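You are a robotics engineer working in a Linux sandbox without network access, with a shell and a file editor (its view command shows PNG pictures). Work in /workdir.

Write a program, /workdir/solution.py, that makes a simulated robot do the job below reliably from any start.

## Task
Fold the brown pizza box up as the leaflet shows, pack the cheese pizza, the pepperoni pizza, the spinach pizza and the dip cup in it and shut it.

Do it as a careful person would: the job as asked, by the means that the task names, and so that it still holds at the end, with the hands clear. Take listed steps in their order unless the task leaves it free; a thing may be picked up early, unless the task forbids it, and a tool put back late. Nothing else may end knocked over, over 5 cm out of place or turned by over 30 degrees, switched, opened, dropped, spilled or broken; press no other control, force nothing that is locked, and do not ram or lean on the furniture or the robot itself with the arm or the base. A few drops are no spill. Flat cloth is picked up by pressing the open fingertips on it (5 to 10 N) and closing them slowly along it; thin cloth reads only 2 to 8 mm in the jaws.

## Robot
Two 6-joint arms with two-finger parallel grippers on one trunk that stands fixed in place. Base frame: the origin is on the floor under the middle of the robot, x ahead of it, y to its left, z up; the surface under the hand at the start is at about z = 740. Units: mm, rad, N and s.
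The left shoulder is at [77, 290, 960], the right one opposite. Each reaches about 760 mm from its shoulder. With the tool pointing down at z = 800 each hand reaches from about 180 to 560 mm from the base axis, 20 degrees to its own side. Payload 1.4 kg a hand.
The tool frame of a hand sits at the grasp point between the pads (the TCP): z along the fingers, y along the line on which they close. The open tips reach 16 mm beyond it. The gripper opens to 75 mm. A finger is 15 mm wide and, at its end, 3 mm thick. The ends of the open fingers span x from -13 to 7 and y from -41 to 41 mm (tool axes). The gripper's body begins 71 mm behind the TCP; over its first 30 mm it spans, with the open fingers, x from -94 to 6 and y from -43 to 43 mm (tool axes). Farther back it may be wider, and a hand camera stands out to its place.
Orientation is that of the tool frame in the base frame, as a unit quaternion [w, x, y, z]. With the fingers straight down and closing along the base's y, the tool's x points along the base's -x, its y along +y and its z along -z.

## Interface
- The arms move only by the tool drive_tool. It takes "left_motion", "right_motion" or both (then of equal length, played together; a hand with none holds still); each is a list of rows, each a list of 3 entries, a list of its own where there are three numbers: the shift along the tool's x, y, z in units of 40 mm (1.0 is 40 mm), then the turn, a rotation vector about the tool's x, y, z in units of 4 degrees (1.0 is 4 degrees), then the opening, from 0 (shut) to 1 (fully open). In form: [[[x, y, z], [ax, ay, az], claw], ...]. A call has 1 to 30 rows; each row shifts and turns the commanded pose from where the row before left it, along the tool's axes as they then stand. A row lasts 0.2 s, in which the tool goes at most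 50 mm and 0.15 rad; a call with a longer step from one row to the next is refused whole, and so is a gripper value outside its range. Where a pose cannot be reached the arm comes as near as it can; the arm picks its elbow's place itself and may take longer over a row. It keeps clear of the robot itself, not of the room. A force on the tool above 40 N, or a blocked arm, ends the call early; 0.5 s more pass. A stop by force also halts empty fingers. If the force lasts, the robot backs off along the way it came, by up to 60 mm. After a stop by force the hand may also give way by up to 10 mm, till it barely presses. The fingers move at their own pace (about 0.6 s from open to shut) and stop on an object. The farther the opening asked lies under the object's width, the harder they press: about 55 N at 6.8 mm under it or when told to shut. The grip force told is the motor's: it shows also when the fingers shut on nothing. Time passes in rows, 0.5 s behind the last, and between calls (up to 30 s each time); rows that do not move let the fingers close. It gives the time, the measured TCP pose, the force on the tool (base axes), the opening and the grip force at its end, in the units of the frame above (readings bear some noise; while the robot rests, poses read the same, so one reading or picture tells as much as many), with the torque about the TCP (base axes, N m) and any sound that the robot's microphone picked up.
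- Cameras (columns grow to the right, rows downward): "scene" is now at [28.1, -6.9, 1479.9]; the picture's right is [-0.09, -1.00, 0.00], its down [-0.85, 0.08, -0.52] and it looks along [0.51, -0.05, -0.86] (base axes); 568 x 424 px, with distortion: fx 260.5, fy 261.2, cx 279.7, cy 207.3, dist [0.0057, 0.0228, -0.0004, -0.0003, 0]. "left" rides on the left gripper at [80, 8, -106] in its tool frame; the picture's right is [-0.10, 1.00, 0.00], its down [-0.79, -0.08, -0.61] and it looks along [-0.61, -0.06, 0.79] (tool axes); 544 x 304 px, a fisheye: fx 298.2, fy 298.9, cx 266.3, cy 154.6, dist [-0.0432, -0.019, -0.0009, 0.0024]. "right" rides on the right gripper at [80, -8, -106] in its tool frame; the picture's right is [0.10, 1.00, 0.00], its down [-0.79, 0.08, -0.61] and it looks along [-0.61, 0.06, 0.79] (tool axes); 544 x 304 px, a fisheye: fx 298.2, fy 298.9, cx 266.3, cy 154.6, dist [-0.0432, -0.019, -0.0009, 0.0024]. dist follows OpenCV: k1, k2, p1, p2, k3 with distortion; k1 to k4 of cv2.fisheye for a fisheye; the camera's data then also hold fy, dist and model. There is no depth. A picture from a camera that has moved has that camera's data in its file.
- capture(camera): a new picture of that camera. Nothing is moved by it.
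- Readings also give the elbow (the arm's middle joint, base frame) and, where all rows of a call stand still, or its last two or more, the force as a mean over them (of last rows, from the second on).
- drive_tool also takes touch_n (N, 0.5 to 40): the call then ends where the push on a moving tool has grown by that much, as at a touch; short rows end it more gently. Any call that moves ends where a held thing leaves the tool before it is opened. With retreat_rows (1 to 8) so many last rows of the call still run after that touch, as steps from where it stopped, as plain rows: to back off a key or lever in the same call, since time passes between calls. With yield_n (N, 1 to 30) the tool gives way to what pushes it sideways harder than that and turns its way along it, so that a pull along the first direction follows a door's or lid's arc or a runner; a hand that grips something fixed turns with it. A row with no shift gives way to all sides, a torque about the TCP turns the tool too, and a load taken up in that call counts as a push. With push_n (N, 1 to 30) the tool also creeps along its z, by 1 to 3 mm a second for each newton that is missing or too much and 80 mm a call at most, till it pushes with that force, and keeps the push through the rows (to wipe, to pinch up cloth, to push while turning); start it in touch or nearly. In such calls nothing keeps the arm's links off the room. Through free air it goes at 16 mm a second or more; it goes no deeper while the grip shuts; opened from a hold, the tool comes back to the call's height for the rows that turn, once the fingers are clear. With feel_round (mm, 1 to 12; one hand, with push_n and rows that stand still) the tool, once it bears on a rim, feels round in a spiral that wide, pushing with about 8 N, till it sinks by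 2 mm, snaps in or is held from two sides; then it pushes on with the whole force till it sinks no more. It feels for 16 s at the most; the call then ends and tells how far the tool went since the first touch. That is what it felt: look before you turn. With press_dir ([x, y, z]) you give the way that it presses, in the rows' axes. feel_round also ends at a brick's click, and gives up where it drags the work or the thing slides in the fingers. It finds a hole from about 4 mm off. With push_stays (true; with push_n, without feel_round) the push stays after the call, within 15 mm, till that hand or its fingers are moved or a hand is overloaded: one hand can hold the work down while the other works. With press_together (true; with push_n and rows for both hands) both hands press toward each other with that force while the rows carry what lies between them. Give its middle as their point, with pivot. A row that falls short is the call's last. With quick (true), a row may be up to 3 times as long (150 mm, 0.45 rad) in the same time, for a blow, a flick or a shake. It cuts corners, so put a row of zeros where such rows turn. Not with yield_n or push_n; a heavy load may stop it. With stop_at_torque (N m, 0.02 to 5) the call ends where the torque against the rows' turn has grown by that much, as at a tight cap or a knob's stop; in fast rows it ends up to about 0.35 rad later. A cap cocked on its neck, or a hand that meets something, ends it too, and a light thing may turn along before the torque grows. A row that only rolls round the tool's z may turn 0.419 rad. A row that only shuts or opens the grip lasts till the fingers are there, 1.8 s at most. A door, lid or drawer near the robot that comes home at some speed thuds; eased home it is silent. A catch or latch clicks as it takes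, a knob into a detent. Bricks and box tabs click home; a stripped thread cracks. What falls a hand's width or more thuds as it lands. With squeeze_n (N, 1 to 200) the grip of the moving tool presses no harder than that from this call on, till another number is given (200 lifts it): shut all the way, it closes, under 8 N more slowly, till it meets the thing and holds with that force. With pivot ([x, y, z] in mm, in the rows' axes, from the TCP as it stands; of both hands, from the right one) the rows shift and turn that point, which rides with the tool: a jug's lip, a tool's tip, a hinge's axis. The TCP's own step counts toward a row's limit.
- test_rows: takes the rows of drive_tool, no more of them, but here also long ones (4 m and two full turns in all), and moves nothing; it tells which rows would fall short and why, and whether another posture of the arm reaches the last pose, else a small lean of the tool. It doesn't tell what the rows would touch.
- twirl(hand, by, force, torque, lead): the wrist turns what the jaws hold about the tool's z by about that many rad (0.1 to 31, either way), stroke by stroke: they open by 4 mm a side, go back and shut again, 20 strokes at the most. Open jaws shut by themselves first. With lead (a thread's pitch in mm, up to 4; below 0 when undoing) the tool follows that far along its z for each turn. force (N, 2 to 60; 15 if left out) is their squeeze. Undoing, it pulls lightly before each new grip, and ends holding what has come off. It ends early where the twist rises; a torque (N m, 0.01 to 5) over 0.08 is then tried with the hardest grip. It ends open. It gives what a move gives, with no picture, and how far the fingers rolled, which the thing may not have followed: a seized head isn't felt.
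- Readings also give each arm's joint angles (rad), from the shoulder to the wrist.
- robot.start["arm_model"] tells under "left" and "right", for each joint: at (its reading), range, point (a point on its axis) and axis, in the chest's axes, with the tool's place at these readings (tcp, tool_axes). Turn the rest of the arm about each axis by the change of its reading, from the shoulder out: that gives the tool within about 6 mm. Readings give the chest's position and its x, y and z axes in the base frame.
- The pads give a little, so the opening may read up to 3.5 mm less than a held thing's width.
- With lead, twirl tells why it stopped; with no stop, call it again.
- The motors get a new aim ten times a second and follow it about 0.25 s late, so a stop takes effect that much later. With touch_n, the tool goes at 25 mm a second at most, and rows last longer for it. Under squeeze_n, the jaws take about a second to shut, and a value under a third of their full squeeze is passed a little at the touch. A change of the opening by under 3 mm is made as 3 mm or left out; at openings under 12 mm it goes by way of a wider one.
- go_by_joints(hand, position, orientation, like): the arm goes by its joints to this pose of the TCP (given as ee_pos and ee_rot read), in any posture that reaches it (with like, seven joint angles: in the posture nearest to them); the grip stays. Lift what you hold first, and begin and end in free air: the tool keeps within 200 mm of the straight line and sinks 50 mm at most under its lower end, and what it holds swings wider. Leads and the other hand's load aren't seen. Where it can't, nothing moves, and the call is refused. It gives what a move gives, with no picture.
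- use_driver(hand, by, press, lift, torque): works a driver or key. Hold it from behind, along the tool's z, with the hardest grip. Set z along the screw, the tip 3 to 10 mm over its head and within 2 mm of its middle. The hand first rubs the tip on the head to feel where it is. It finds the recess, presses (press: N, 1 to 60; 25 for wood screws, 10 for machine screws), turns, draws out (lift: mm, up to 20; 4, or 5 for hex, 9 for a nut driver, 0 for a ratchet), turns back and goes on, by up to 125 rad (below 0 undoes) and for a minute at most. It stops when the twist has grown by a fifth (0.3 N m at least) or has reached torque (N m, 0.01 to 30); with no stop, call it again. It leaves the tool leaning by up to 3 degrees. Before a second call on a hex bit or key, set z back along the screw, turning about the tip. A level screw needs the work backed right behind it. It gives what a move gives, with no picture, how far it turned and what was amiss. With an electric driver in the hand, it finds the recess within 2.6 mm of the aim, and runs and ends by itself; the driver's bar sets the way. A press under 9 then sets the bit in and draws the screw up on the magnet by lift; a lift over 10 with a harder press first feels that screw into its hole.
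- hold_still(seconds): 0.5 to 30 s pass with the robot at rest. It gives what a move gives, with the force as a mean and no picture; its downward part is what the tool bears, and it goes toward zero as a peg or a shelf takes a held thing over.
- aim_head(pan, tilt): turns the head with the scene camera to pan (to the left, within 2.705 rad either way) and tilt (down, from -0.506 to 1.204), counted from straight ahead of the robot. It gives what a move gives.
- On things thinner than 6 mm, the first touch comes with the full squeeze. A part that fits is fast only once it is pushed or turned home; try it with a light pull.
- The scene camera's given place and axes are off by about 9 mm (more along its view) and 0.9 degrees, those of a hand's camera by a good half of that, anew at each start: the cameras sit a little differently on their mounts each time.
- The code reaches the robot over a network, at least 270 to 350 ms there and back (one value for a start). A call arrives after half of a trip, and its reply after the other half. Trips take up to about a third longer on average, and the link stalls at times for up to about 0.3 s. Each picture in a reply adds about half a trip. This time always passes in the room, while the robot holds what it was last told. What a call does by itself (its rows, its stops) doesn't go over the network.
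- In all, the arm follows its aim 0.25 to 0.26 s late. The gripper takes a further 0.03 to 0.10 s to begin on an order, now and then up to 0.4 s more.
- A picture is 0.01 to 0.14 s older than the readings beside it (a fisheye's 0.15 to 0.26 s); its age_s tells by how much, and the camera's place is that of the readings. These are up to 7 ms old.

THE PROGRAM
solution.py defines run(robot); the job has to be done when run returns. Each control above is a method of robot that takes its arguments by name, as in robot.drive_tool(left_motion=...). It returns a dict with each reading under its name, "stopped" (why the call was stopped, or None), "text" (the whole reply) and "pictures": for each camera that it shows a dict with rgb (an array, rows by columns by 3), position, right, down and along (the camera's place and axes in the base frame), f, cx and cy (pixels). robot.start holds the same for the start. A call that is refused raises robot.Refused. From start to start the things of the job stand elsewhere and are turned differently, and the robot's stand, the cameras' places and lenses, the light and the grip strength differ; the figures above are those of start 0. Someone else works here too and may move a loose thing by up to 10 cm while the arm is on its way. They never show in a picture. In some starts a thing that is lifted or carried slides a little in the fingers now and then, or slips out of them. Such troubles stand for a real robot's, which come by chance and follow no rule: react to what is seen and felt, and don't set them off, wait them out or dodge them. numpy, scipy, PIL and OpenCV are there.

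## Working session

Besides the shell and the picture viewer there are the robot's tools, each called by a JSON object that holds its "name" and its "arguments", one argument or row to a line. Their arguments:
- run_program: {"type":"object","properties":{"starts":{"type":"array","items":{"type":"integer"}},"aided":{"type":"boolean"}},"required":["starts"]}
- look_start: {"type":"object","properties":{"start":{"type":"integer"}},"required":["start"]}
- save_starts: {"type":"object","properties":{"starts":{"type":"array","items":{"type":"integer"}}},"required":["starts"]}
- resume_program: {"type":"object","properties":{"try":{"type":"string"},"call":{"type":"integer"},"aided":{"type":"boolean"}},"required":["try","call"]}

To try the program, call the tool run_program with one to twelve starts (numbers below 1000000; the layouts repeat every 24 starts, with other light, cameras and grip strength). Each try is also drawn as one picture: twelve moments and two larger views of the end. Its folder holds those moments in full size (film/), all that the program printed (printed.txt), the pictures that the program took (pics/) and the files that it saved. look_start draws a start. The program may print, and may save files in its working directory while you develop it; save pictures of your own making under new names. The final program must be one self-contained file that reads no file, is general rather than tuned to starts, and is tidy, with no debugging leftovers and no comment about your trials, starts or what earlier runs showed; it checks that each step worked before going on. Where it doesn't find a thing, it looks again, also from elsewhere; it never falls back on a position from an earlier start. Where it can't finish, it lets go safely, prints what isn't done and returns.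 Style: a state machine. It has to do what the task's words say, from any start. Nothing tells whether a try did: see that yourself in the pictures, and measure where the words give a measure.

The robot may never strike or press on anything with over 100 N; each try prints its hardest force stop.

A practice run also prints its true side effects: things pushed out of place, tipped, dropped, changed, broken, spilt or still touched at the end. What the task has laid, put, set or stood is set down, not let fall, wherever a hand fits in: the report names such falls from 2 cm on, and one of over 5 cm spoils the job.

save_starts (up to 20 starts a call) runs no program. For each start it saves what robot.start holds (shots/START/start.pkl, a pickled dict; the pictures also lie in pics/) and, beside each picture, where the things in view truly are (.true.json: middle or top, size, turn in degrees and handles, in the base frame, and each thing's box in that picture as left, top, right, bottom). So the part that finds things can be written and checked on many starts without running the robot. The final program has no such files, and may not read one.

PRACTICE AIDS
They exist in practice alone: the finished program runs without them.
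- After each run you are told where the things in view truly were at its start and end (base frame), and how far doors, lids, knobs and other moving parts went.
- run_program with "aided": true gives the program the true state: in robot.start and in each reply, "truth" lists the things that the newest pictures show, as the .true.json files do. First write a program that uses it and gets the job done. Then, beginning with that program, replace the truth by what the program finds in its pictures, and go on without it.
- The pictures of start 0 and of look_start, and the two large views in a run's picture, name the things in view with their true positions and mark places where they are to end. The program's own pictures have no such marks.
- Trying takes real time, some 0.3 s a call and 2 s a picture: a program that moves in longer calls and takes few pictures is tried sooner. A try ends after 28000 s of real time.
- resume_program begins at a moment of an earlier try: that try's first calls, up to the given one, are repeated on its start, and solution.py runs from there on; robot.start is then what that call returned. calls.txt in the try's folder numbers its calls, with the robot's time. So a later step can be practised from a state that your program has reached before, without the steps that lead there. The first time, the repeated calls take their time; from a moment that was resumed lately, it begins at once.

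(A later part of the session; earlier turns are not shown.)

```bash
cd /workdir; sed -n 300,530p src/f_hands.py
```

```text
    def expect_box(self):
        """Makes sure that nobody has moved the box since it was last looked at."""
        if self.whereabouts(self.view(), [self.box], 130, 300):
            raise Trouble('the box is not where it was')

    def whereabouts(self, view, guesses, span, margin=60):
        """The box's rough place if a view shows it, by that margin, away from where it is thought to be, else None."""
        plan = Plan(view)
        turned = [guess.moved(*guess.centre[:2], guess.yaw + turn) for guess in guesses for turn in range(-48, 49, 3)]
        score, box = plan.search(turned, span)
        if self.box: say('whereabouts', (box.centre - self.box.centre)[:2], box.yaw - self.box.yaw, score - plan.search(guesses, 4)[0])
        return box if not self.box or score > plan.search(guesses, 4)[0] + margin else None

    def find_box(self, view, guesses, span):
        """Fits the box, in one of these states, to a view: at the likeliest place, else where it was, else at the place
        that any one of the states suggests. Tells whether it is found."""
        known, doubt, free = self.box, self.doubt, list(self.outcomes[-1])
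        for states in (guesses, [], *([guess] for guess in guesses[::-1])):
            self.box, self.doubt = known, doubt.copy()
            if found := states and self.whereabouts(view, states, span):
                self.box = found
                self.unsettle(span / 13, 3)
            if self.box:
                placed = [guess.moved(*self.box.centre[:2], self.box.yaw) for guess in guesses if guess.lid_side == self.box.lid_side]
                self.box = fold_to_fit([view], placed, free, (20, 10, 5)) if free else placed[0]
                if self.fit(view, skip=free):
                    return True
        self.box, self.doubt = known, doubt
        return False

    def let_up(self, *hands):
        """Ends a press without dragging the card."""
        self.follow({hand: [hand.aim.shifted(4 * Z, force=0 * Z), hand.aim.shifted(30 * Z, force=0 * Z)] for hand in hands}, speed=9)

    def bearing(self, stance, aims):
        """The aims of a working hand and of the other, which presses the card down and bears against it.
        The level part of each force is turned toward that other hand, so that the box does not swing round."""
        pairs = []
        for aim in aims:
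            level, toward = aim.force * [1, 1, 0], unit((stance.point - aim.point) * [1, 1, 0])
            if not stance.grip and level @ toward > .8 * norm(level) > 0:
                level = toward * (level @ level) / (level @ toward)
            pairs.append((aim.but(force=level + aim.force[2] * Z), stance.but(force=stance.force[2] * Z - .6 * level)))
        return zip(*pairs)

    def work(self, hand, aims, **options):
        holder = self.other(hand)
        self.follow(dict(zip((hand, holder), self.bearing(holder.aim, aims))), **options)

    def viewpoints(self, hand, targets, distances):
        """Aims from which the hand's camera sees one of the targets just ahead of the open fingers, and their joints."""
        R = self.AXES[self.TILTS < 45][:, None, None]
        offset = hand.mount[0] - TIPS + V(-.44, 0, .9) * V(*distances)[:, None]
        points = np.array(targets)[:, None] - apply(R, offset)
        R = np.broadcast_to(R, (*points.shape, 3)).reshape(-1, 3, 3)
        points = points.reshape(-1, 3)
        q, other = hand.joints(points, R, TIPS), self.other(hand)
        good = np.flatnonzero((slack(q) > 8) & (points[:, 2] > TABLE + 75))
        good = good[(self.clearance(hand, q[good], 1, self.obstacles()) > 25)
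                    & (gap(hand.balls(q[good], 1, GUARD), other.balls(other.sent, other.aim.grip, GUARD)) > 25)]
        return [Aim(points[i], R[i], 1.) for i in good], q[good]

    def look_from(self, hand, aim):
        self.travel(hand, aim)
        self.move(hand, aim, still=2)
        return self.view(hand)

    def vantage(self, names, earlier):
        """The hand and the aim, away from those of the earlier views, from which the edges best show how these creases stand.
        An edge shows well by its flutes or against the table."""
        box, options = self.box, []
        moving = box.carried(names[:1])
        motions = np.array([box.folded({name: box.angles[name] + 1}).rim[0] - box.rim[0] for name in names])
        target = box.rim[0][box.CUT & moving].mean(0)
        for hand in self.hands:
            for aim in self.viewpoints(hand, [target], (200, 250))[0]:
                view = hand.lens_at(aim)
                index, point, across, backed = view.outline(box, box.CUT)
                ground = view.on_level(point, TABLE)
                clear = ~backed & (ground[:, 0] > self.table_edge + 10) & (self.before_leaflet(ground) > 0)
                weight = np.where(clear | ((box.rim[2][index] * unit(view.p - point)).sum(1) > .4), 1, .3)
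                shifts = ((view.project(point + motions[:, index]) - view.project(point)) * across).sum(-1) * weight * moving[index]
                told = np.linalg.slogdet(shifts @ shifts.T + np.eye(len(names)))[1] / len(names)
                told += np.log((clear & ~moving[index]).sum() + 10)
                told -= sum(6 * max(.7 - norm(unit(view.p - target) - unit(other.p - target)), 0) for other in earlier)
                options.append((told - abs(hand.command(aim) - hand.q).max() / 5, hand, aim))
        for _, hand, aim in sorted(options, key=lambda option: -option[0])[:20]:
            if self.route(hand, aim)[2] > 5:
                return hand, aim
        raise Trouble('no hand can get a view of the box')

    def calibrate(self, hand, looks=6):
        """Looks at the flat blank from the postures that show much of it and tell most about the arm's errors."""
        first, views = 12 * self.hands.index(hand), []
        aims, q = self.viewpoints(hand, [self.box.at(x, y) for x in (-50, 50) for y in (-110, 0, 120, 250)], (230, 290))
        shown = np.array([hand.lens_at(aim).shows(self.box.rim[0][self.box.CUT][::6], 20).mean() for aim in aims])
        seen = np.array([hand.dependence(joints) for joints in q]) / np.repeat([1.2, .3], 3)[:, None]
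        known, told = np.linalg.inv(self.doubt[first:first + 12, first:first + 12]), seen.transpose(0, 2, 1) @ seen
        for _ in range(looks):
            choice = (np.linalg.slogdet(known + told)[1] - .25 * abs(q - hand.q).max(1) - 6 * np.maximum(.55 - shown, 0)).argmax()
            known, shown[choice] = known + told[choice], 0
            views.append(self.look_from(hand, aims[choice]))
        shifts = [shift for view in views if (shift := hand.camera_shift(view)) is not None]
        hand.shift = np.median(shifts, 0) if shifts else hand.shift
        for view in views:
            hand.place_camera(view)
            looks -= self.fit(view, least=.75)
        if looks > 2:
            raise Trouble(f'the {hand.name} camera does not find the blank')

    def drag(self, goal, spots):
        """Slides the box to the goal with both hands pressed on it, each on one of its flat spots. They creep on the card,
        so they go farther than it does, and the more so where it has stayed behind before."""
        box, stance, avoid = self.box, {}, None
        shift = 1.3 * (goal.centre - box.centre) + 8 * min(self.failures, 3) * unit(goal.centre - box.centre)
        way = [box.moved(*(box.centre + shift * share)[:2], box.yaw + (goal.yaw - box.yaw) * share * 1.5) for share in np.linspace(0, 1, 7)]
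        for hand, flat in zip(self.hands[::-box.lid_side], spots):
            ends = np.array([[end.at(x, y, CARD) for x, y in flat] for end in (box, way[-1])])
            reach = norm((ends - hand.arm.base)[..., :2])
            nearest = ends[..., 0].min(0)
            costs = np.maximum(reach - 430, 0).sum(0) / 40 + np.maximum(375 - nearest, 0) / 6 + 99 * (nearest < self.table_edge + 20)
            _, aim = self.stances(hand, ends[0], costs, self.obstacles(), avoid)
            if aim is None:
                raise Trouble('no place to press on the box')
            spot = (aim.point - box.centre) @ box.axes
            stance[hand] = spot, aim
            avoid = hand.sweep([aim.but(point=step.at(*spot)) for step in way])
        for hand, (_, aim) in stance.items():
            self.press(hand, aim, 10)
        plans = {}
        for hand, (spot, _) in stance.items():
            points = [hand.aim.point + step.at(*spot) - box.at(*spot) for step in way]
            pulls = 4.3 * unit(np.gradient(points, axis=0))
            plans[hand] = [hand.aim.but(point=point, force=pull - 10 * Z) for point, pull in zip(points, pulls)]
        self.box = goal
        self.unsettle(10, 2.5)
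        self.follow(plans, speed=8, still=2)
        for _ in range(2):
            lags = {hand: (aims[-1].point - hand.now().point) * [1, 1, 0] for hand, aims in plans.items()}
            self.follow({hand: [hand.aim.shifted((lag + 4 * unit(lag)) * (lag @ hand.aim.force > 0))] for hand, lag in lags.items()},
                        speed=6, still=2)
        self.follow({hand: [hand.aim.but(point=hand.now().point, force=-10 * Z)] for hand in plans}, speed=8)
        self.let_up(*self.hands)

    def brace(self, worker, aims, spots, boxes, limit, grip):
        """The cost and the aim of the best press for the other hand while the worker goes through its aims.
        Shut fingertips have to stand in the line of the push; the arms had better not cross, nor press close to the table's edge."""
        points = np.array([self.box.at(x, y, CARD) for x, y in spots])
        start = max(aims, key=lambda aim: norm(aim.force[:2]))
        off_line = np.degrees(np.arccos(np.clip(unit((points - start.point)[:, :2]) @ unit(start.force[:2]), -1, 1))) * (not grip)
        costs = (off_line / 16) ** 2 + norm(points - start.point) / 150 + self.variety(len(points))
        costs += np.maximum((points - start.point)[:, 1] * worker.arm.side - 40, 0) / 30
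        costs += np.maximum(self.table_edge + 45 - points[:, 0], 0) / 8
        costs[(points[:, 0] < self.table_edge + 15 + 35 * grip) | (off_line > 33)] = np.inf
        for thing, foot in self.feet.items():
            costs[norm(points - foot) < thing.width / 2 + 12 + 37 * grip] = np.inf
        hands, (centres, radii) = (worker, self.other(worker)), worker.sweep(aims)
        for margin in (0, 8, 16, 30):
            cost, stance = self.stances(hands[1], points, costs, self.obstacles(*boxes), (centres, radii + margin), limit, grip)
            if not stance or min(gap(*(hand.balls(hand.command(aim), aim.grip, GUARD) for hand, aim in zip(hands, pair)))
                                 for pair in zip(*self.bearing(stance.but(force=-25 * Z), aims))) > 13:
                return cost, stance
        return limit, None

    def strain(self, hand, aims):
        """How awkward these aims are for a hand; endless where it cannot go through them."""
        q = np.array([hand.joints(aim.point, aim.R, aim.tip) for aim in aims])
        loaded = min(slack(hand.command(aim)) for aim in aims)
        if slack(q).min() < 2 or loaded < -2:
            return np.inf
        grips, loose = np.array([aim.grip for aim in aims]), self.obstacles(None)
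        standing = self.box.folded(dict.fromkeys(self.outcomes[-1], 0)).balls
        over = gap(hand.balls(q, grips, HULL[HULL[:, 3] < -45]), standing).min()
        room = min(self.clearance(hand, q, grips, loose).min(), gap(hand.ends(q, grips), loose).min() - 3, over - 3)
        if room < -1:
            return np.inf
        return max(20 - slack(q).min(), 0) / 8 + max(3 - loaded, 0) / 2 + max(6 - room, 0) / 4 + max(22 - over, 0) / 10

    def variety(self, size=None):
        """A little chance in the costs, so that a step that has failed is tried in another way."""
        return self.chance.random(size) * min(self.failures, 3)

    def team(self, options, spots, boxes, grip=0.):
        """Of the options (cost, hand, parts of its aims), the best together with a press of the other hand on one of the spots."""
        best = 20., None
        options = [(cost + self.strain(hand, sum(parts, [])[::2]) + self.variety(), hand, parts) for cost, hand, parts in options]
        for cost, hand, parts in sorted(options, key=lambda option: option[0])[:16]:
            if cost + 1 < best[0]:
                aims = sum((part[::-3] for part in parts), [parts[0][0], parts[0][0].shifted(25 * Z)])
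                more, stance = self.brace(hand, aims, spots, boxes, best[0] - cost, grip)
                if stance:
                    best = cost + more, (hand, parts, stance)
        if best[1] is None:
            raise NoRoom('the two hands find no room')
        hand, parts, stance = best[1]
        say('team', round(best[0], 1), hand.name, (parts[0][0].point - self.box.centre) @ self.box.axes, parts[0][0].R[:, 2].round(2).tolist(), 'holder', (stance.point - self.box.centre) @ self.box.axes, stance.R[:, 2].round(2).tolist())
        return best[1]

    def bend(self, hand, strokes, stance, press, dwell, far_enough=lambda tip: False, more=0.):
        """One hand presses the card down; the other makes its strokes on a panel till its fingertip has gone far enough, with so many
        newtons more than planned where the card springs. It dwells before the last stroke, which lets the panel go."""
        holder, first, offset, slips = self.other(hand), strokes[0][0].but(force=0 * Z), 0 * Z, 0
        self.park(hand)
        self.unsettle(3, 1)
        self.press(holder, stance, press)
        self.expect_box()
        self.travel(hand, first.shifted(22 * Z))
        if strokes[0][0].force[2] < 0 and self.land(hand, first):
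            offset = (hand.now(first.tip).point[2] - TABLE) * Z
        for stroke in strokes[:-1]:
            aims = [aim.shifted(offset, force=aim.force + more * aim.springy * unit(aim.force * [1, 1, 0])) for aim in stroke]
            self.work(hand, aims, speed=5, squeeze_n=stroke[-1].squeeze)
            peek(hand, 'stroke')
            tip = hand.now(hand.aim.tip).point
            if hand.aim.springy and far_enough(tip):
                break
            ahead = (tip - hand.aim.point) @ unit(hand.aim.force * [1, 1, 0])
            more += .15 * (np.clip(ahead, 0, 12) - ahead) * hand.aim.springy
            slips = (slips + 1) * (ahead > 20)
            if slips > 1 or ahead > 45:
                self.work(hand, [hand.aim.but(force=0 * Z)], speed=10)
                raise Trouble('the finger has slipped off the card')
        for _ in range(2 * hand.aim.exact):
            self.work(hand, [hand.aim.shifted(.8 * np.clip(aims[-1].point - hand.now(hand.aim.tip).point, -8, 8))], speed=3, still=2)
        peek(hand, 'over', 0)
        self.wait(dwell)
        self.work(hand, strokes[-1], speed=10, squeeze_n=strokes[-1][-1].squeeze)
        self.assume()
        self.park(hand)
        self.let_up(holder)
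```

```bash
cd /workdir; cat src/e_rig.py
```

```text
# ---------------------------------------------------------------- the robot

@dataclass(frozen=True)
class Aim:
    """Where a point of the tool is truly to be, how the tool is to stand, its opening, the force that the point is to exert
    and the most that the jaws may press. A springy force is one that has to suit the card's stiffness.
    At an exact aim, what the arm falls short by is made up for."""
    point: np.ndarray
    R: np.ndarray
    grip: float = 0.
    tip: np.ndarray = field(default_factory=TIPS.copy)
    force: np.ndarray = field(default_factory=V(0, 0, 0).copy)
    squeeze: float = 25.
    springy: bool = False
    exact: bool = False

    def but(self, **changes):
        return replace(self, **changes)

    def shifted(self, by, **changes):
        return replace(self, point=self.point + by, **changes)

    def by_tip(self, tip):
        """The same pose, told by another point of the tool."""
        return replace(self, point=self.point + self.R @ (tip - self.tip), tip=tip)

    def steps_to(self, other, n):
        return [self.towards(other, (k + 1) / n) for k in range(n)]

    def towards(self, other, share):
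        mix = lambda a, b: a + (b - a) * share
        return Aim(mix(self.point, other.point), rotmat(rotvec(other.R @ self.R.T) * share) @ self.R, mix(self.grip, other.grip),
                   mix(self.tip, other.tip), mix(self.force, other.force), other.squeeze, other.springy)


class Hand:
    """One arm with what is known of its errors: joints (6, degrees), place (3) and the camera's turn on its mount (3)."""

    def __init__(self, name, start):
        self.name = name
        self.arm = Arm(1 if name == 'left' else -1)
        self.errors = np.zeros(12)
        self.read(start)
        self.lens, (p, R) = View(start['pictures'][name]), self.arm.pose(self.q)
        self.mount = R.T @ (self.lens.p - p), R.T @ self.lens.R
        self.shift, self.cargo = np.zeros(3), None
        self.sent, self.aim = self.q, self.now(grip=1.)

    def read(self, reply):
        if self.name + '_ee_pos' in reply:
            R = Rotation.from_quat(np.roll(reply[self.name + '_ee_rot'], -1)).as_matrix()
            self.q = self.arm.joints(V(*reply[self.name + '_ee_pos']), R)
            self.force, self.width = V(*reply[self.name + '_force']), reply[self.name + '_width']

    def revise(self, errors):
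        """Takes on new errors; the aim is then where the same command truly leads."""
        q = self.joints(self.aim.point, self.aim.R, self.aim.tip)
        self.errors = errors
        p, R = self.true_pose(q)
        self.aim = self.aim.but(point=p + R @ self.aim.tip, R=R)

    def true_pose(self, q):
        p, R = self.arm.pose(q + np.radians(self.errors[:6]))
        return p + self.errors[6:9], R

    def now(self, tip=TIPS, grip=None):
        """Where the hand truly is."""
        p, R = self.true_pose(self.q)
        return Aim(p + R @ tip, R, self.aim.grip if grip is None else grip, tip)

    def joints(self, point, R, tip):
        """The readings at which the tool truly stands so."""
        return self.arm.joints(point - R @ tip - self.errors[6:9], R) - np.radians(self.errors[:6])

    def command(self, aim):
        """The joints to ask for: beyond the aim by as much as they give way under its force."""
        q = self.joints(aim.point, aim.R, aim.tip)
        return q + aim.force @ self.arm.jacobian(q, aim.point)[:3] / 1000 / STIFFNESS

    def load(self):
        """The force that the steered point exerts, from how far the joints give way."""
        friction = V(.5, 1.5, 1.2, .14, .12, .07)
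        levers = self.arm.jacobian(self.q, self.now(self.aim.tip).point)[:3].T / 1000
        return np.linalg.lstsq(levers / friction[:, None], STIFFNESS * (self.sent - self.q) / friction, rcond=None)[0]

    def balls(self, q, grip, table):
        """The balls of GUARD, where the robot takes them to be, or those of another table, where they truly are."""
        grip = self.cargo.width / 75 if self.cargo else grip
        if table is GUARD:
            return self.arm.balls(q, grip, table)
        centres, radii = self.arm.balls(q + np.radians(self.errors[:6]), grip, table)
        return centres + self.errors[6:9], radii

    def ends(self, q, grip):
        """The balls of the fingertips and of what they hold."""
        p, R = self.true_pose(q)
        return joined(self.balls(q, grip, ENDS), *[self.cargo.balls(p + R @ PADS)] if self.cargo else [])

    def sweep(self, aims):
        """What the robot keeps clear for this hand through these aims."""
        balls = [self.balls(q, aim.grip, GUARD) for aim in aims for q in (self.command(aim), self.joints(aim.point, aim.R, aim.tip))]
        return np.array([centres for centres, _ in balls]), balls[0][1]

    def lens_at(self, aim):
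        """A view, for its geometry alone, as this hand would have it at that aim."""
        self.lens.p, self.lens.R = aim.point + aim.R @ (self.mount[0] - aim.tip), aim.R @ self.mount[1]
        return self.lens

    def place_camera(self, view):
        """Sets a view of this hand where its camera truly is; gives how it depends on the errors."""
        q = self.arm.joints(*self.carrier(view))
        p, R = self.true_pose(q)
        R = R @ rotmat(np.radians(self.errors[9:]))
        view.p, view.R = p + R @ (self.mount[0] + self.shift), R @ self.mount[1]
        return self.dependence(q)

    def dependence(self, q):
        """How the camera's place (mm) and turn (degrees) depend on the errors."""
        p, R = self.true_pose(q)
        lever = R @ self.mount[0]
        by_joints = self.arm.jacobian(q, p + lever) * np.repeat([np.pi / 180, 1], 3)[:, None]
        return np.c_[by_joints, np.eye(6, 3), np.r_[np.radians(np.cross(R.T, lever).T), R]]

    def carrier(self, view):
        """The pose that the tool read when a view was taken."""
        R = view.given[1] @ self.mount[1].T
        return view.given[0] - R @ self.mount[0], R

    def camera_shift(self, view):
        view.p, view.R = view.given
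        return view.camera_shift(*self.carrier(view))


class Rig:
    """Moves the hands and takes pictures. Each picture of the box refines, in one Kalman filter, the errors of both arms (12 each),
    those of the scene camera (6) and the box's place (3)."""

    def __init__(self, robot):
        self.robot = robot
        self.hands = [Hand(name, robot.start) for name in HANDS]
        self.box, self.clicks, self.failures, self.chance = None, 0, 0, np.random.default_rng(0)
        self.table_edge, self.leaflet = 200., np.full(Plan.GRID.shape[1], 600.)
        self.boards, self.feet, self.outcomes = np.zeros((0, 3)), {}, [{}]
        self.forget()

    def forget(self):
        """Starts the filter anew."""
        self.doubt = np.diag(np.r_[np.tile([.7, 1, 1.2, 2.5, 2.5, 2.5, 7, 6, 4, .4, .4, .4], 2), 9, 9, 10, .8, .8, .8, 0, 0, 0] ** 2)
        self.scene_errors = np.zeros(6)
        for hand in self.hands:
            hand.revise(np.zeros(12))

    def other(self, hand):
        return self.hands[1 - self.hands.index(hand)]

    def note(self, reply):
        for hand in self.hands:
            hand.read(reply)
        self.clicks += str(reply.get('heard')).count('click')
        return reply

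    def expect(self, names, *outcomes):
        """Notes how these creases may stand after the next step, if not as now. The last outcome is the most in the way."""
        self.outcomes = [dict(zip(names, angles)) for angles in ([self.box.angles[name] for name in names], *outcomes)]

    def assume(self):
        self.box = self.box and self.box.folded(self.outcomes[-1])

    # Motion

    def play(self, paths, still=0, **options):
        """Plays equally long lists of (joints, opening), one for each hand that moves. The robot stops where card that lay
        between the fingers leaves them; that matters only to a hand that carries."""
        if min(slack(q) for path in paths.values() for q, _ in path) < -21:
            raise Trouble('a pose is out of reach')
        rows, steps = {hand: [] for hand in paths}, []
        for index, step in enumerate(zip(*(path + path[-1:] * still for path in paths.values()))):
            ends = [hand.arm.pose(np.array([hand.sent, q])) for hand, (q, _) in zip(paths, step)]
            n = int(max(max(norm(p[1] - p[0]) / 45, norm(rotvec(R[0].T @ R[1])) / .14) for p, R in ends)) + 1
            steps += [index] * n
            for hand, (q, grip) in zip(paths, step):
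                p, R = hand.arm.pose(np.linspace(hand.sent, q, n + 1))
                rows[hand] += [[(R[k].T @ (p[k + 1] - p[k]) / 40).round(9).tolist(),
                                (np.degrees(rotvec(R[k].T @ R[k + 1])) / 4).round(9).tolist(),
                                float(np.clip(grip, 0, 1))] for k in range(n)]
                hand.sent = q
        for first in range(0, len(steps), 30):
            motions = {hand.name + '_motion': part[first:first + 30] for hand, part in rows.items()}
            reply = self.note(self.robot.drive_tool(**motions, **options))
            if reply['stopped'] or 'short' in reply['text']:
                for hand in paths:
                    hand.sent, hand.aim = hand.q, hand.now(grip=hand.width / 75)
                row = re.search(r'row (\d+).*held thing', reply['stopped'] or '')
                if not row or any(hand.cargo for hand in paths):
                    raise Trouble(f'a move ended early: {reply["stopped"] or re.search(".*short.*", reply["text"])[0]}')
                say('goes on after', reply['stopped'])
                rest = {hand: path[min(steps[first + int(row[1]) - 1], len(path) - 1):] for hand, path in paths.items()}
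                return self.play(rest, still, **options)

    def follow(self, plans, speed=20., still=1, **options):
        """Takes each hand along straight lines through its aims; speed is in mm a row."""
        paths, last = {hand: [] for hand in plans}, {hand: hand.aim.by_tip(aims[0].tip) for hand, aims in plans.items()}
        for step in zip(*plans.values()):
            n = int(max(max(norm(b.point - a.point) / speed, norm(rotvec(a.R.T @ b.R)) / .12, norm(b.force - a.force) / 4)
                        for a, b in zip(last.values(), step)) - 1e-6) + 1
            for hand, goal in zip(plans, step):
                paths[hand] += [(hand.command(aim), aim.grip) for aim in last[hand].steps_to(goal, n)]
                last[hand] = goal
        self.play(paths, still, **options)
        for hand, aim in last.items():
            hand.aim = aim

    def move(self, hand, *aims, **options):
        self.follow({hand: aims}, **options)

    def wait(self, seconds):
        self.note(self.robot.hold_still(seconds=seconds))

    def obstacles(self, *boxes):
        """Balls all over the box, as it stands or in each of these states, the boards and the things to be packed."""
        things = [thing.balls(foot + Z * thing.height / 2) for thing, foot in self.feet.items()]
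        return joined((self.boards + Z * BOARD / 3, BOARD * 2 / 3), *things, *(box.balls for box in boxes or [self.box] if box))

    def before_leaflet(self, points):
        return np.interp(points[..., 1], Plan.GRID[0, :, 1], self.leaflet) - points[..., 0]

    def clearance(self, hand, q, grip, obstacles, least_slack=1):
        """The least gap of the hand, but for its fingertips, to the robot's body, the table, the leaflet and the obstacles."""
        centres, radii = hull = hand.balls(q, grip, HULL)
        height = centres[..., 2] - TABLE
        leaflet = np.maximum(self.before_leaflet(centres) + .2 * height, height - 300)
        gaps = np.minimum(body_gap(hand.arm.balls(q, grip, GUARD[:19])) - 8, (np.minimum(height, leaflet) - radii).min(-1))
        return np.where(slack(q) > least_slack, np.minimum(gaps, gap(hull, obstacles)), -999)

    def rise(self, hand, aim, height, drift):
        """Joints on the way from an aim up to that height of the fingertips, and at last aside by the drift.
        The hand draws in where reach ends, and leans where the wrist's range does."""
        climb = max(height - aim.by_tip(TIPS).point[2], 0)
        inward, way, drawn = unit((hand.arm.base - aim.point) * [1, 1, 0]), [], 0
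        for share in np.linspace(0, 1, int((climb + norm(drift)) / 20) + 2):
            point = aim.point + share * climb * Z + share ** 2 * drift
            while not (q := hand.joints(point + drawn * inward, aim.R, aim.tip))[2] > LOWEST[2] and drawn < 120:
                drawn += 2
            way.append(np.clip(q, LOWEST + .05 * share, HIGHEST - .05 * share))
        return np.array(way)

    def room(self, hand, q, grip, obstacles):
        """The least gap of the hand, with its fingertips and what they hold, to the obstacles and to the other arm."""
        other = self.other(hand)
        return np.min([self.clearance(hand, q, grip, obstacles, -3), gap(hand.ends(q, grip), obstacles) - 2,
                       gap(hand.balls(q, grip, GUARD), other.balls(other.sent, other.aim.grip, GUARD)) - 14], 0)

    def route(self, hand, goal):
        """The joints of a way through free air to the goal, the index at which the opening changes, and its least gap.
        It tries plain ways first, the lowest first, and then any."""
        side, obstacles, chance, best = hand.arm.side, self.obstacles(), np.random.default_rng(0), (None, 0, -np.inf)

        def room_from_end(way, grip):
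            gaps = self.room(hand, way, grip, obstacles)
            return (gaps + 5 + max(3 - gaps[0], 0) * np.maximum(1 - np.arange(len(way)) / 4, 0)).min()

        plain = sorted(itertools.product((50, 70, 90, 115, 160, 220, 270), (0, .15, .3, .5)), key=lambda way: way[0] + 400 * way[1])
        for k in range(len(plain) + 250):
            if k < len(plain):
                heights, swing, drifts = plain[k][:1] * 2, plain[k][1], np.zeros((2, 3))
            else:
                heights, swing, drifts = 40 + 240 * chance.random(2) ** 2, chance.random() / 2, chance.normal(0, 60, (2, 3)) * [1, 1, 0]
            up, down = (self.rise(hand, aim, TABLE + height, drift) for aim, height, drift in zip((hand.aim, goal), heights, drifts))
            ends = [q + np.eye(6)[0] * side * np.clip(.8 - side * q[0], 0, swing) for q in (up[-1], down[-1])]
            across = np.r_[np.linspace(up[-1], ends[0], 5), np.linspace(*ends, 24)[1:-1], np.linspace(ends[1], down[-1], 5)]
            if not np.isfinite(across).all():
                continue
            least = min(self.room(hand, across, goal.grip, obstacles).min(), hand.ends(across, goal.grip)[0][..., 2].min() - TABLE - 30)
            if least > best[2] + 1:
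                least = min(least, room_from_end(up, hand.aim.grip), room_from_end(down, goal.grip))
            if least > best[2] + 1:
                best = np.r_[up, across[1:-1], down[::-1]], len(up), least
            if best[2] > (7 if k < len(plain) else 3):
                break
        return best

    def lowered(self, hand, way):
        """The same way, but no higher than need be, so that a thing that slips out of the fingers does not fall far."""
        p, R = hand.arm.pose(np.concatenate([np.linspace(a, b, 3, endpoint=False) for a, b in zip(way, way[1:])] + [way[-1:]]))
        drops = np.arange(0, 120, 4)
        q = np.nan_to_num(hand.arm.joints(p[:, None] - drops[:, None] * Z, R[:, None]))
        free = (self.room(hand, q, 0, self.obstacles()) > 9) & (hand.ends(q, 0)[0][..., 2].min(-1) > TABLE + 32) & (slack(q) > 2)
        drop = drops[np.maximum(free.cumprod(1).sum(1) - 1, 0)]
        drop[[0, -1]] = 0
        apart = abs(np.arange(len(p))[:, None] - np.arange(len(p)))
        drop = (drop + cdist(p[:, :2], p[:, :2]) * 1.5 + apart * .3 + p[:, 2:] - p[:, 2]).min(1)
        return hand.arm.joints(p - np.maximum(drop, 0)[:, None] * Z, R)

    def travel(self, hand, goal, **options):
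        """Goes up, across and down to the goal, gently at both ends, and slowly and low with a thing in the fingers."""
        way, turn, least = self.route(hand, goal)
        if least < -3:
            raise Trouble(f'no free way for the {hand.name} hand')
        way, pace = (self.lowered(hand, way), .45) if hand.cargo else (way, 1)
        p, R = hand.arm.pose(way)
        lengths = np.maximum(norm(np.diff(p, axis=0)) / 40, norm(rotvec(R[1:] @ R[:-1].transpose(0, 2, 1))) / .13) / pace
        marks = np.r_[0, np.cumsum(lengths + 1e-6)]
        n = int(marks[-1]) + 4
        steps = np.minimum(np.minimum(np.arange(1, n + 1) / 2, np.arange(n, 0, -1) / 4), 1)
        path = [(V(*(np.interp(at, marks, joint) for joint in way.T)), hand.aim.grip if at < marks[turn - 1] - 1e-3 else goal.grip)
                for at in np.cumsum(steps) / steps.sum() * marks[-1]]
        self.play({hand: path}, still=2, **options)
        hand.aim = goal

    def park(self, hand, afresh=False):
        """Takes a hand out to its side; afresh also makes the robot's command and this one agree again."""
        goal = Aim(V(300, 550 * hand.arm.side, 940), frame(-Z, -X), 1.)
        if norm(hand.aim.point - goal.point) > 25:
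            self.travel(hand, goal)
        if afresh:
            hand.sent = hand.command(goal)
            p, R = hand.arm.pose(hand.sent)
            orientation = np.roll(Rotation.from_matrix(R).as_quat(), 1)
            self.note(self.robot.go_by_joints(hand=hand.name, position=p.tolist(), orientation=orientation.tolist()))

    def withdraw(self):
        """Ends whatever the hands were doing: they let go, draw back along their fingers and park."""
        self.assume()
        for hand in sorted(self.hands, key=lambda hand: (hand.aim.force[2] < -8, -hand.now().point[2])):
            free = hand.now(grip=max(hand.aim.grip, min(hand.width / 75 + .2, 1)))
            ways = [free.shifted(way * 35) for way in (-free.R[:, 2], Z, 0 * Z)]
            hand.cargo = None
            for _ in range(3):
                try:
                    self.move(hand, free, free, next((aim for aim in ways if slack(hand.command(aim)) > -5), free), speed=8)
                    self.park(hand, afresh=True)
                    break
                except (Trouble, self.robot.Refused):
                    free = hand.now()
                    ways = [free.shifted(Z * up) for up in (70, 30, 0)]

    # Pictures

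    def view(self, hand=None):
        """A new picture from a hand, or from the scene camera, with how its place depends on the filter's state."""
        name = hand.name if hand else 'scene'
        view = View(self.note(self.robot.capture(camera=name))['pictures'][name])
        view.depends = np.zeros((6, len(self.doubt)))
        if hand:
            first = 12 * self.hands.index(hand)
            view.given = view.p, view.R
            view.depends[:, first:first + 12] = hand.place_camera(view)
        else:
            view.p, view.R = view.p + self.scene_errors[:3], rotmat(np.radians(self.scene_errors[3:])) @ view.R
            view.depends[:, 24:30] = np.eye(6)
        view.noise = np.diag(np.repeat([1.2, .3] if hand else [3, .3], 3) ** 2)
        return view

    def unsettle(self, mm, degrees):
        """Notes that the box may have moved by about so much."""
        self.doubt[30:, 30:] += np.diag(V(mm, mm, degrees) ** 2)

    def fit(self, view, skip=(), least=.6, earlier=()):
        """Refines the state by a view of the box, but for the panels to skip, and keeps earlier views true to it.
        Tells whether the box is there as thought."""
        H = view.depends.copy()
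        H[:3, 30:] = -np.c_[X, Y, np.radians(np.cross(Z, view.p - self.box.centre))]
        H[5, 32] = -1
        expected, box, place = H @ self.doubt @ H.T + view.noise, self.box, (view.p, view.R)
        far = 2.5 * view.f[0] * (np.sqrt(expected[0, 0] + expected[1, 1]) / (view.p[2] - TABLE) + np.radians(np.sqrt(expected[5, 5])) / 2)
        share, move, left = view.register(box, expected, skip, [r for r in (48, 32, 20, 12, 7, 4, 3) if r <= max(far, 7)])
        view.share = share
        if share < least:
            view.p, view.R = place
            return False
        self.correct(H, expected, move, left)
        for each in (view, *earlier):
            each.anchor(box, self.box)
        return True

    def felt(self, hand, height):
        """Refines the state by a touch of the steered point at a known height."""
        point, H, first = hand.now(hand.aim.tip).point, np.zeros((1, len(self.doubt))), 12 * self.hands.index(hand)
        H[0, first:first + 9] = *np.radians(hand.arm.jacobian(hand.q, point)[2]), *Z
        if abs(height - point[2]) < 6:
            self.correct(H, H @ self.doubt @ H.T + 1, V(height - point[2]), 0)

    def correct(self, H, expected, found, left):
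        gain = self.doubt @ H.T @ np.linalg.inv(expected)
        change = gain @ found
        self.doubt = self.doubt - gain @ (expected - left) @ gain.T
        for hand, part in zip(self.hands, (change[:12], change[12:24])):
            hand.revise(hand.errors + part)
        self.scene_errors = self.scene_errors + change[24:30]
        self.box = self.box.moved(*(self.box.centre[:2] + change[30:32]), self.box.yaw + change[32])
```

```bash
cd /workdir; cat dev/e12.py; cat dev/hook.py; cat dev/x.sh; cat dev/slips.py
```

```text
VAR = {}
def probe_scoop(self, sign, lean, end, hangs, pry):
    D, P, tilt = VAR['D'], VAR['P'], VAR['tilt']
    def aim(angle, push, up, shift=0 * Z):
        tip = V(4, 37.5 * sign, 16)
        R = rot(self.out, lean) @ rot(np.cross(self.out, Z), tilt) @ plumb(self.out, sign * Y, tip)
        return Aim(self.at(angle, self.width) - 1.5 * Z + shift, R, 1, tip, up * Z - push * self.out)
    return [[aim(0, 0, -7, 8 * self.out)], [aim(0, 6, -7), aim(0, .9 * P, -D)], [aim(3, P, 0), aim(7, P, 2)],
            [aim(2, P / 2, 0), aim(2, 0, 0, 4 * self.out), aim(2, 0, 0, 10 * self.out + 25 * Z)]]
Crease.scoop = probe_scoop
def probe(self):
    rig = self.rig; name, = self.fold.creases
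    try: hand, strokes, stance, press, *_ = self.plan_wing()
    except NoRoom: print('PROBE', VAR, 'noroom'); rig.outcomes = [{}]; return 'choose'
    rig.outcomes = [{}]
    holder, first, offset = rig.other(hand), strokes[0][0].but(force=0 * Z), 0 * Z
    rig.park(hand); rig.unsettle(3, 1); rig.press(holder, stance, press); rig.travel(hand, first.shifted(22 * Z))
    if rig.land(hand, first): offset = (hand.now(first.tip).point[2] - TABLE) * Z
    out = []
    for k, stroke in enumerate(strokes[:3]):
        rig.work(hand, [a.shifted(offset) for a in stroke], speed=5, squeeze_n=25)
        off = (hand.now(hand.aim.tip).point - hand.aim.point) @ rig.box.axes
        if k:
            rig.view(hand); out.append(f'{off[0]:.0f},{off[2]:.1f}:{true_angles(self).get(name, -9):.0f}')
        if off[0] > 40: rig.work(hand, [hand.aim.but(force=0 * Z)], speed=10); break
    rig.work(hand, [a.shifted(offset) for a in strokes[3][(off[0] > 40) * 2:]], speed=8)
    rig.view(hand); rest = true_angles(self).get(name, -9)
    print('PROBE', *VAR.values(), hand.name[0], round(first.point[0]), abs(first.R[1, 2]).round(1), first.R[0, 2].round(2), *out, f'rest {rest:.0f}', file=open('probes.txt', 'a'))
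    rig.park(hand); rig.let_up(holder)
    if rest > 4: self.todo = []
    return 'inspect'
def choose(self):
    rig = self.rig
    if not hasattr(self, 'todo'):
        rng = np.random.default_rng(int(rig.box.centre[0] * 1000))
        self.todo = [dict(D=D, P=P, tilt=t) for D in (7, 16) for P in (17, 25) for t in (0, -11)]
        self.todo = [self.todo[i] for i in rng.permutation(8)] + [self.todo[i] for i in rng.permutation(8)[:4]]; rig.chance = rng
    if not self.todo: return None
    self.fold = LID_FOLDS[1]; rig.failures = 0
    if self.place and self.tries['s', len(self.todo)] < 2: self.tries['s', len(self.todo)] += 1; return 'shift'
    VAR.update(self.todo.pop()); rig.failures = 2
    return 'probe'
Job.probe, Job.choose = probe, choose


# ---- development only
import pickle, base64, sys, traceback
np.set_printoptions(precision=1, suppress=True, linewidth=200)
TRUE = {}
def true_name(n, side):
    n = n[16:].replace('lid wing', 'wing').replace('lid flap', 'flap')
    for a, b in (('left ', 'near '), ('right ', 'far '))  if side > 0 else (('left ', 'far '), ('right ', 'near ')):
        if n.startswith(a): return b + n[len(a):]
    return n
class Spy:
    def __init__(s, robot, n): s.r = robot; s.start = robot.start; s.n = n; s.Refused = robot.Refused; s.last = robot.start; s.clock = s._c = robot.start['clock']; s.take(robot.start); s.log = open('detail.txt', 'a')
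    def take(s, r):
        for t in r.get('truth', []): TRUE[t['name']] = dict(t, call=s.n)
    def __getattr__(s, name):
        def call(**kw):
            r = getattr(s.r, name)(**kw); s.n += 1; s.take(r); s.last = r; s.clock = r.get('clock', getattr(s, '_c', 0)); s._c = s.clock
            for l in r.get('text', '').split('\n'):
                if 'leant' in l or l.startswith('heard'): print(f'#{s.n}', l)
            return r
        if name.startswith('_'): raise AttributeError(name)
        return call
def true_angles(job, fresh=True):
    return {true_name(n, job.rig.box.lid_side): t['now'] for n, t in TRUE.items() if 'now' in t and (not fresh or t['call'] == job.rig.robot.n)}
def true_pose(job):
    t = TRUE['brown pizza box']; return V(*t['centre'][:2], t['yaw'] if job.rig.box.lid_side > 0 else t['yaw'] % 360 - 180)
JOB = None
def log(*a): print(f'#{JOB.rig.robot.n}', *a, file=JOB.rig.robot.log, flush=True)
def say(*a):
    log(*a)
    if a[0] not in QUIET: print(*a)
QUIET = ('stroke', 'over', 'press', 'beside', 'tuck', 'down', 'rub', 'free', 'seen', 'goes on after', 'whereabouts', 'place', 'team', 'disc', 'disc green', 'slope', 'width', 'transfer', 'moved px', 'drift', 'upright', '')
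def tell(hand, tag=''):
    b = JOB.rig.box; now = hand.now(hand.aim.tip)
    say(tag, hand.name[0], 'tip', (now.point - b.centre) @ b.axes, 'off', (now.point - hand.aim.point) @ b.axes, 'load', hand.load() @ b.axes, 'F', hand.force, 'w', hand.width)
def show(tag=''):
    if not TRUE: return
    new = {k: round(v) for k, v in true_angles(JOB).items() if abs(v - SHOWN.get(k, 0)) > 1.5}; SHOWN.update(new)
    say(tag, 'TRUE', true_pose(JOB), TRUE['brown pizza box']['tilt'], new)
SHOWN = {}
def peek(hand, tag, level=1):
    if TRUE and PEEK > level: JOB.rig.view(hand); show(tag)
def truly(thing): return V(*TRUE[thing.name]['centre']) - Z * thing.height / 2 if thing.name in TRUE else ''
def vdump(v): return dict(p=v.p, R=v.R, rgb=v.rgb, f=v.f, c=v.c, dist=v.dist, fisheye=v.fisheye, share=v.share)
def measured(job, free, views):
    rig = job.rig; since = rig.robot.n - 9; got = dict(rig.box.angles); guesses = [rig.box]
    if not TRUE: say('got', *(round(got[n]) for n in free))
    truth = lambda: {true_name(n, rig.box.lid_side): t['now'] for n, t in TRUE.items() if 'now' in t and t['call'] >= since}
    T = truth()
    if TRUE: say('got', *(f'{round(got[n])}/{round(T.get(n, -99))}' for n in free)); show('')
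    pickle.dump(dict(views=[vdump(v) for v in views], free=free, creases=job.fold.creases, outcomes=rig.outcomes, true=T, stale=true_angles(job, False), got=got, edge=rig.table_edge, leaflet=rig.leaflet,
                     box=(*rig.box.centre[:2], rig.box.yaw, rig.box.lid_side, got), seen=(*guesses[0].centre[:2], guesses[0].yaw, guesses[0].lid_side, guesses[0].angles)), open(f'insp{rig.robot.n:04d}.pkl', 'wb'))
    if CHEAT: rig.box = rig.box.folded({n: a for n, a in T.items() if n in free})
_view = Rig.view
def view_hook(self, hand=None):
    v = _view(self, hand)
    if JOB.rig.box is not None:
        pickle.dump(dict(p=v.p, R=v.R, depends=v.depends, noise=v.noise, doubt=self.doubt, box=dict(centre=self.box.centre, yaw=self.box.yaw, lid_side=self.box.lid_side, angles=self.box.angles), true=true_angles(JOB, False) if TRUE else None, fresh=true_angles(JOB) if TRUE else None,
                         pose=true_pose(JOB) if TRUE else None, rgb=v.rgb, f=v.f, c=v.c, dist=v.dist, fisheye=v.fisheye), open(f'view{self.robot.n:04d}.pkl', 'wb'))
    return v
Rig.view = view_hook
_fit = Rig.fit
def fit_hook(self, view, *a, **k):
    ok = _fit(self, view, *a, **k); b = self.box
    log('fit', 'hand' if view.fisheye else 'scene', f'{view.share:.2f}', V(*b.centre[:2], b.yaw), 'err', V(*b.centre[:2], b.yaw) - true_pose(JOB) if 'brown pizza box' in TRUE else '')
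    return ok
Rig.fit = fit_hook
_follow = Rig.follow
def follow_hook(self, plans, *a, **k):
    try: _follow(self, plans, *a, **k)
    finally:
        who = sys._getframe(1); who = who.f_back if who.f_code.co_name in ('move', 'work') else who
        for hand in plans:
            b = self.box; now = hand.now(hand.aim.tip)
            print(f'#{self.robot.n}', who.f_code.co_name, hand.name[0], 'aim', (hand.aim.point - b.centre) @ b.axes, 'off', (now.point - hand.aim.point) @ b.axes, 'f', hand.aim.force @ b.axes, 'load', hand.load() @ b.axes, 'F', hand.force @ b.axes, 'w', hand.width, self.robot.last.get('heard', ''), *[l for l in self.robot.last['text'].split('\n') if 'leant' in l], file=self.robot.log, flush=True)
Rig.follow = follow_hook
def thing_named(n): return next(t for t in THINGS if t.name == n)
class Pk(pickle.Pickler):
    def reducer_override(s, o):
        if isinstance(o, View): return object.__new__, (View,), dict(f=o.f, c=o.c, dist=o.dist, fisheye=o.fisheye, rgb=o.rgb[..., :0].copy(), hidden=o.hidden.astype(np.uint8))
        return (thing_named, (o.name,)) if isinstance(o, Thing) else NotImplemented
    def persistent_id(s, o): return ('cls', 'thing_named') if o is thing_named else 'robot' if isinstance(o, Spy) else ('cls', o.__name__) if isinstance(o, type) and globals().get(o.__name__) is o and o.__name__ != 'Rotation' else None
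def run(robot):
    global JOB
    import io
    if RESUMES and robot.start['clock'] > 1:
        RESUME = RESUMES[min(RESUMES, key=lambda t: abs(t - robot.start['clock']))]; FIRST = RESUME[2]
        class Un(pickle.Unpickler):
            def persistent_load(s, k): return spy if k == 'robot' else globals()[k[1]]
        spy = Spy(robot, RESUME[0]); JOB, state, old = Un(io.BytesIO(__import__('zlib').decompress(base64.b64decode(RESUME[1])))).load(); TRUE.update({k: v for k, v in old.items() if k not in TRUE}); state = FIRST or state; JOB.__dict__.setdefault('pulls', []); JOB.__dict__.setdefault('raised', False); [JOB.rig.__dict__.setdefault(*kv) for kv in dict(failures=0, chance=np.random.default_rng(0)).items()]
    else:
        spy = Spy(robot, 0); JOB = Job(spy); state = 'survey'
    count = 0
    while state and state != LAST and (count := count + 1) <= MOST:
        try: state = JOB.step(state)
        except Exception: traceback.print_exc(limit=-3, file=sys.stdout); return
        if state not in ('inspect', 'choose'): Pk(open(f'ck{spy.n:04d}.pkl', 'wb')).dump((JOB, state, TRUE)); log(f'== {state if state != "make_fold" else JOB.fold.plan[5:]} t={spy.clock:.0f}'); print(f'[{spy.n} {state if state != "make_fold" else JOB.fold.plan[5:]}]', end=' ')
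#!/bin/bash
# x.sh run from to : working lines, no holder
awk -F'[# ]' -v a=$2 -v b=$3 '$2>=a && $2<=b' /workdir/runs/$1/detail.txt | grep -v "fit \|whereab\|withdraw\|let_up\|look_from\|press \|bear_down\|{}" | grep -v "bend .*f \[[^]]*-\(27\|20\|18\|16\|15\)\. *\] load" | awk '/ land /{l=$0; next} {if(l){print l; l=""} print}' | sed "s/TRUE \[[^]]*\] [0-9]* //; s/\[ */[/g; s/  */ /g; s/\. / /g; s/\.\]/]/g; s/ \]/]/g; s/ bend / /; s/ aim / /; s/-0 /0 /g; s/'//g; s/ {.*chee.*//; s/ w [0-9.]* *$//" | cut -c1-${W:-150}
import re,glob,sys,numpy as np
rows=[]
for d in sorted(glob.glob('/workdir/runs/*_start*')):
    r=int(d.split('/')[-1][:3])
    if r<int(sys.argv[1]) or (len(sys.argv)>2 and r>int(sys.argv[2])): continue
    try: T=open(d+'/detail.txt').read(); Pr=open(d+'/printed.txt').read()
    except: continue
    parts=re.split(r'^#(\d+) == (\w+) t=\d+\n',T,flags=re.M); prev=parts[0]
    for n,kind,body in zip(parts[1::3],parts[2::3],parts[3::3]):
        fits=re.findall(r'fit \w+ [\d.]+ \[([^\]]*)\]',prev); pl=re.findall(r'place \[[^\]]*\] \d+ \d+ ([\d.]+)',prev); prev+=body
        m=re.search(r'team ([\d.]+) (\w+) \[([^\]]*)\] \[([^\]]*)\] holder \[([^\]]*)\]',body)
        if kind not in('wing','side','flap') or not m or not fits: continue
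        c=np.array(fits[-1].split(),float); p=np.array(m[3].split(),float); z=np.array(m[4].split(','),float)
        h=m[2][0]; L=[l for l in body.split('\n') if re.match(rf'#\d+ (land|bend) {h} ',l)]
        def g(l,k): return np.array(re.search(rf' {k} \[([^\]]*)\]',l)[1].split(),float)
        land=[l for l in L if ' land ' in l]; B=[l for l in L if ' bend ' in l]
        res=re.search(rf'\[{n} {kind}\](.*?)(?=\n\[|\Z)',Pr,re.S); res=res[1].strip().replace('\n',' ') if res else ''
        got=re.search(r'got (\S+)',res); slip='slipped' in res or 'ended early' in res
        name=kind if kind=='flap' else ('far ' if p[0]>0 else 'near ')+kind
        mode='pry' if land else 'hang' if p[2]<0 else 'up'
        rows.append((name,mode,d.split('/')[-1].replace('_start',':'),n,h,round(c[0]+p[0]),round(c[1]),round(p[1]),z.tolist(),float(pl[-1]) if pl else 0,round(g(land[-1],'F')[2]) if land else '',round(np.linalg.norm(g(B[1],'f')[:2])) if land and len(B)>1 else '',len(B),'SLIP' if slip else 'ok',got[1] if got else ''))
import collections
S=collections.defaultdict(lambda:[0,0])
for r in rows: S[r[:2]][r[-2]=='SLIP']+=1
print(dict(S))
import os
for r in sorted(rows):
    if re.search(os.environ.get('PAT','xxx'),r[0]+' '+r[1]): print(*r)
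```

```bash
cd /workdir; ls runs/097_start2408 | grep -v '^ck' | head -30; grep -n "fit \|calibrate" runs/097_start2408/detail.txt | head -70
```

```text
calls.txt
detail.txt
film
film.png
insp0252.pkl
insp0287.pkl
insp0318.pkl
insp0347.pkl
insp0383.pkl
insp0412.pkl
insp0449.pkl
insp0475.pkl
insp0503.pkl
insp0536.pkl
insp0571.pkl
insp0595.pkl
insp0635.pkl
insp0686.pkl
insp0712.pkl
insp0831.pkl
insp0859.pkl
insp0886.pkl
insp0913.pkl
insp0940.pkl
insp0963.pkl
insp0991.pkl
insp1022.pkl
insp1036.pkl
pics
printed.txt
1:#5 fit scene 0.96 [395.6 -64.   -3.8] err [ 2.6 -1.  -0.8]
2:#5 == calibrate t=8
9:#24 fit hand 0.88 [395.5 -59.   -3.6] err [ 2.5  4.  -0.6]
10:#24 fit hand 0.80 [393.1 -59.7  -3.4] err [ 0.1  3.3 -0.4]
11:#24 fit hand 0.91 [393.4 -60.   -3.6] err [ 0.4  3.  -0.6]
12:#24 fit hand 0.91 [393.7 -59.8  -3.6] err [ 0.7  3.2 -0.6]
13:#24 fit hand 0.97 [393.4 -59.9  -3.6] err [ 0.4  3.1 -0.6]
14:#24 fit hand 0.65 [393.4 -59.9  -3.6] err [ 0.4  3.1 -0.6]
21:#43 fit hand 0.57 [393.4 -59.9  -3.6] err [ 0.4  3.1 -0.6]
22:#43 fit hand 0.90 [394.2 -62.4  -3.8] err [ 1.2  0.6 -0.8]
23:#43 fit hand 0.89 [394.7 -62.4  -3.6] err [ 1.7  0.6 -0.6]
24:#43 fit hand 0.70 [394.7 -62.4  -3.6] err [ 1.7  0.6 -0.6]
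25:#43 fit hand 0.73 [394.7 -62.4  -3.6] err [ 1.7  0.6 -0.6]
26:#43 fit hand 0.71 [394.7 -62.4  -3.6] err [ 1.7  0.6 -0.6]
30:#53 fit scene 0.96 [394.7 -64.3  -3.8] err [ 1.7 -1.3 -0.8]
31:#53 == calibrate t=120
38:#72 fit hand 0.88 [395.5 -59.1  -3.6] err [ 2.5  3.9 -0.6]
39:#72 fit hand 0.84 [393.  -59.5  -3.4] err [-0.   3.5 -0.4]
40:#72 fit hand 0.89 [393.3 -59.9  -3.6] err [ 0.3  3.1 -0.6]
41:#72 fit hand 0.91 [393.5 -59.8  -3.6] err [ 0.5  3.2 -0.6]
42:#72 fit hand 0.97 [393.3 -59.9  -3.6] err [ 0.3  3.1 -0.6]
43:#72 fit hand 0.68 [393.3 -59.9  -3.6] err [ 0.3  3.1 -0.6]
50:#91 fit hand 0.69 [393.3 -59.9  -3.6] err [ 0.3  3.1 -0.6]
51:#91 fit hand 0.91 [394.3 -62.3  -3.8] err [ 1.3  0.7 -0.8]
52:#91 fit hand 0.86 [394.6 -62.3  -3.5] err [ 1.6  0.7 -0.5]
53:#91 fit hand 0.69 [394.6 -62.3  -3.5] err [ 1.6  0.7 -0.5]
54:#91 fit hand 0.72 [394.6 -62.3  -3.5] err [ 1.6  0.7 -0.5]
55:#91 fit hand 0.72 [394.6 -62.3  -3.5] err [ 1.6  0.7 -0.5]
59:#101 fit scene 0.96 [395.4 -64.8  -3.8] err [ 2.4 -1.8 -0.8]
60:#101 == calibrate t=232
67:#120 fit hand 0.86 [395.7 -59.4  -3.6] err [ 2.7  3.6 -0.6]
68:#120 fit hand 0.79 [393.5 -59.8  -3.4] err [ 0.5  3.2 -0.4]
69:#120 fit hand 0.92 [393.8 -60.2  -3.6] err [ 0.8  2.8 -0.6]
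70:#120 fit hand 0.91 [393.9 -60.   -3.6] err [ 0.9  3.  -0.6]
71:#120 fit hand 0.97 [393.6 -60.   -3.6] err [ 0.6  3.  -0.6]
72:#120 fit hand 0.92 [393.4 -60.3  -3.6] err [ 0.4  2.7 -0.6]
79:#139 fit hand 0.66 [393.4 -60.3  -3.6] err [ 0.4  2.7 -0.6]
80:#139 fit hand 0.90 [394.1 -62.9  -3.8] err [ 1.1  0.1 -0.8]
81:#139 fit hand 0.86 [394.6 -62.7  -3.5] err [ 1.6  0.3 -0.5]
82:#139 fit hand 0.73 [394.6 -62.7  -3.5] err [ 1.6  0.3 -0.5]
83:#139 fit hand 0.73 [394.6 -62.7  -3.5] err [ 1.6  0.3 -0.5]
84:#139 fit hand 0.71 [394.6 -62.7  -3.5] err [ 1.6  0.3 -0.5]
88:#149 fit scene 0.96 [395.8 -64.5  -3.8] err [ 2.8 -1.5 -0.8]
89:#149 == calibrate t=344
96:#168 fit hand 0.89 [395.9 -59.3  -3.6] err [ 2.9  3.7 -0.6]
97:#168 fit hand 0.81 [393.7 -59.8  -3.4] err [ 0.7  3.2 -0.4]
98:#168 fit hand 0.92 [394.  -60.2  -3.5] err [ 1.   2.8 -0.5]
99:#168 fit hand 0.92 [394.2 -60.   -3.6] err [ 1.2  3.  -0.6]
100:#168 fit hand 0.97 [394.  -60.1  -3.6] err [ 1.   2.9 -0.6]
101:#168 fit hand 0.84 [394.1 -60.3  -3.6] err [ 1.1  2.7 -0.6]
108:#188 fit hand 0.61 [394.1 -60.3  -3.6] err [ 1.1  2.7 -0.6]
109:#188 fit hand 0.91 [394.7 -62.4  -3.7] err [ 1.7  0.6 -0.7]
110:#188 fit hand 0.88 [395.1 -62.5  -3.5] err [ 2.1  0.5 -0.5]
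111:#188 fit hand 0.71 [395.1 -62.5  -3.5] err [ 2.1  0.5 -0.5]
112:#188 fit hand 0.95 [394.8 -62.9  -3.5] err [ 1.8  0.1 -0.5]
113:#188 fit hand 0.95 [395.  -62.3  -3.5] err [ 2.   0.7 -0.5]
116:#191 fit scene 0.96 [395.  -62.4  -3.5] err [ 2.   0.6 -0.5]
141:#212 fit scene 0.97 [388.3 -85.5   0.1] err [ 1.3 -0.5  0.1]
186:#244 fit scene 0.97 [389.7 -86.7   0.1] err [0.7 0.3 0.1]
189:#248 fit hand 0.95 [391.4 -85.2   0.2] err [2.4 1.8 0.2]
191:#252 fit hand 0.66 [391.  -85.5   0.3] err [2.  1.5 0.3]
229:#279 fit scene 0.96 [391.4 -85.9   0.5] err [ 1.4  2.1 -0.5]
232:#283 fit hand 0.96 [390.  -85.8   0.4] err [-0.   2.2 -0.6]
234:#287 fit hand 0.87 [389.9 -85.9   0.6] err [-0.1  2.1 -0.4]
262:#310 fit scene 0.98 [390.6 -86.3   0.4] err [1.6 1.7 0.4]
265:#314 fit hand 0.98 [390.7 -87.1   0.3] err [1.7 0.9 0.3]
267:#318 fit hand 0.86 [390.5 -87.6   0.4] err [1.5 0.4 0.4]
292:#339 fit scene 0.97 [390.2 -87.8   1. ] err [-0.8  1.2  0. ]
295:#343 fit hand 0.91 [392.8 -88.8   1.1] err [1.8 0.2 0.1]
297:#347 fit hand 1.00 [392.  -88.9   1.1] err [1.  0.1 0.1]
```

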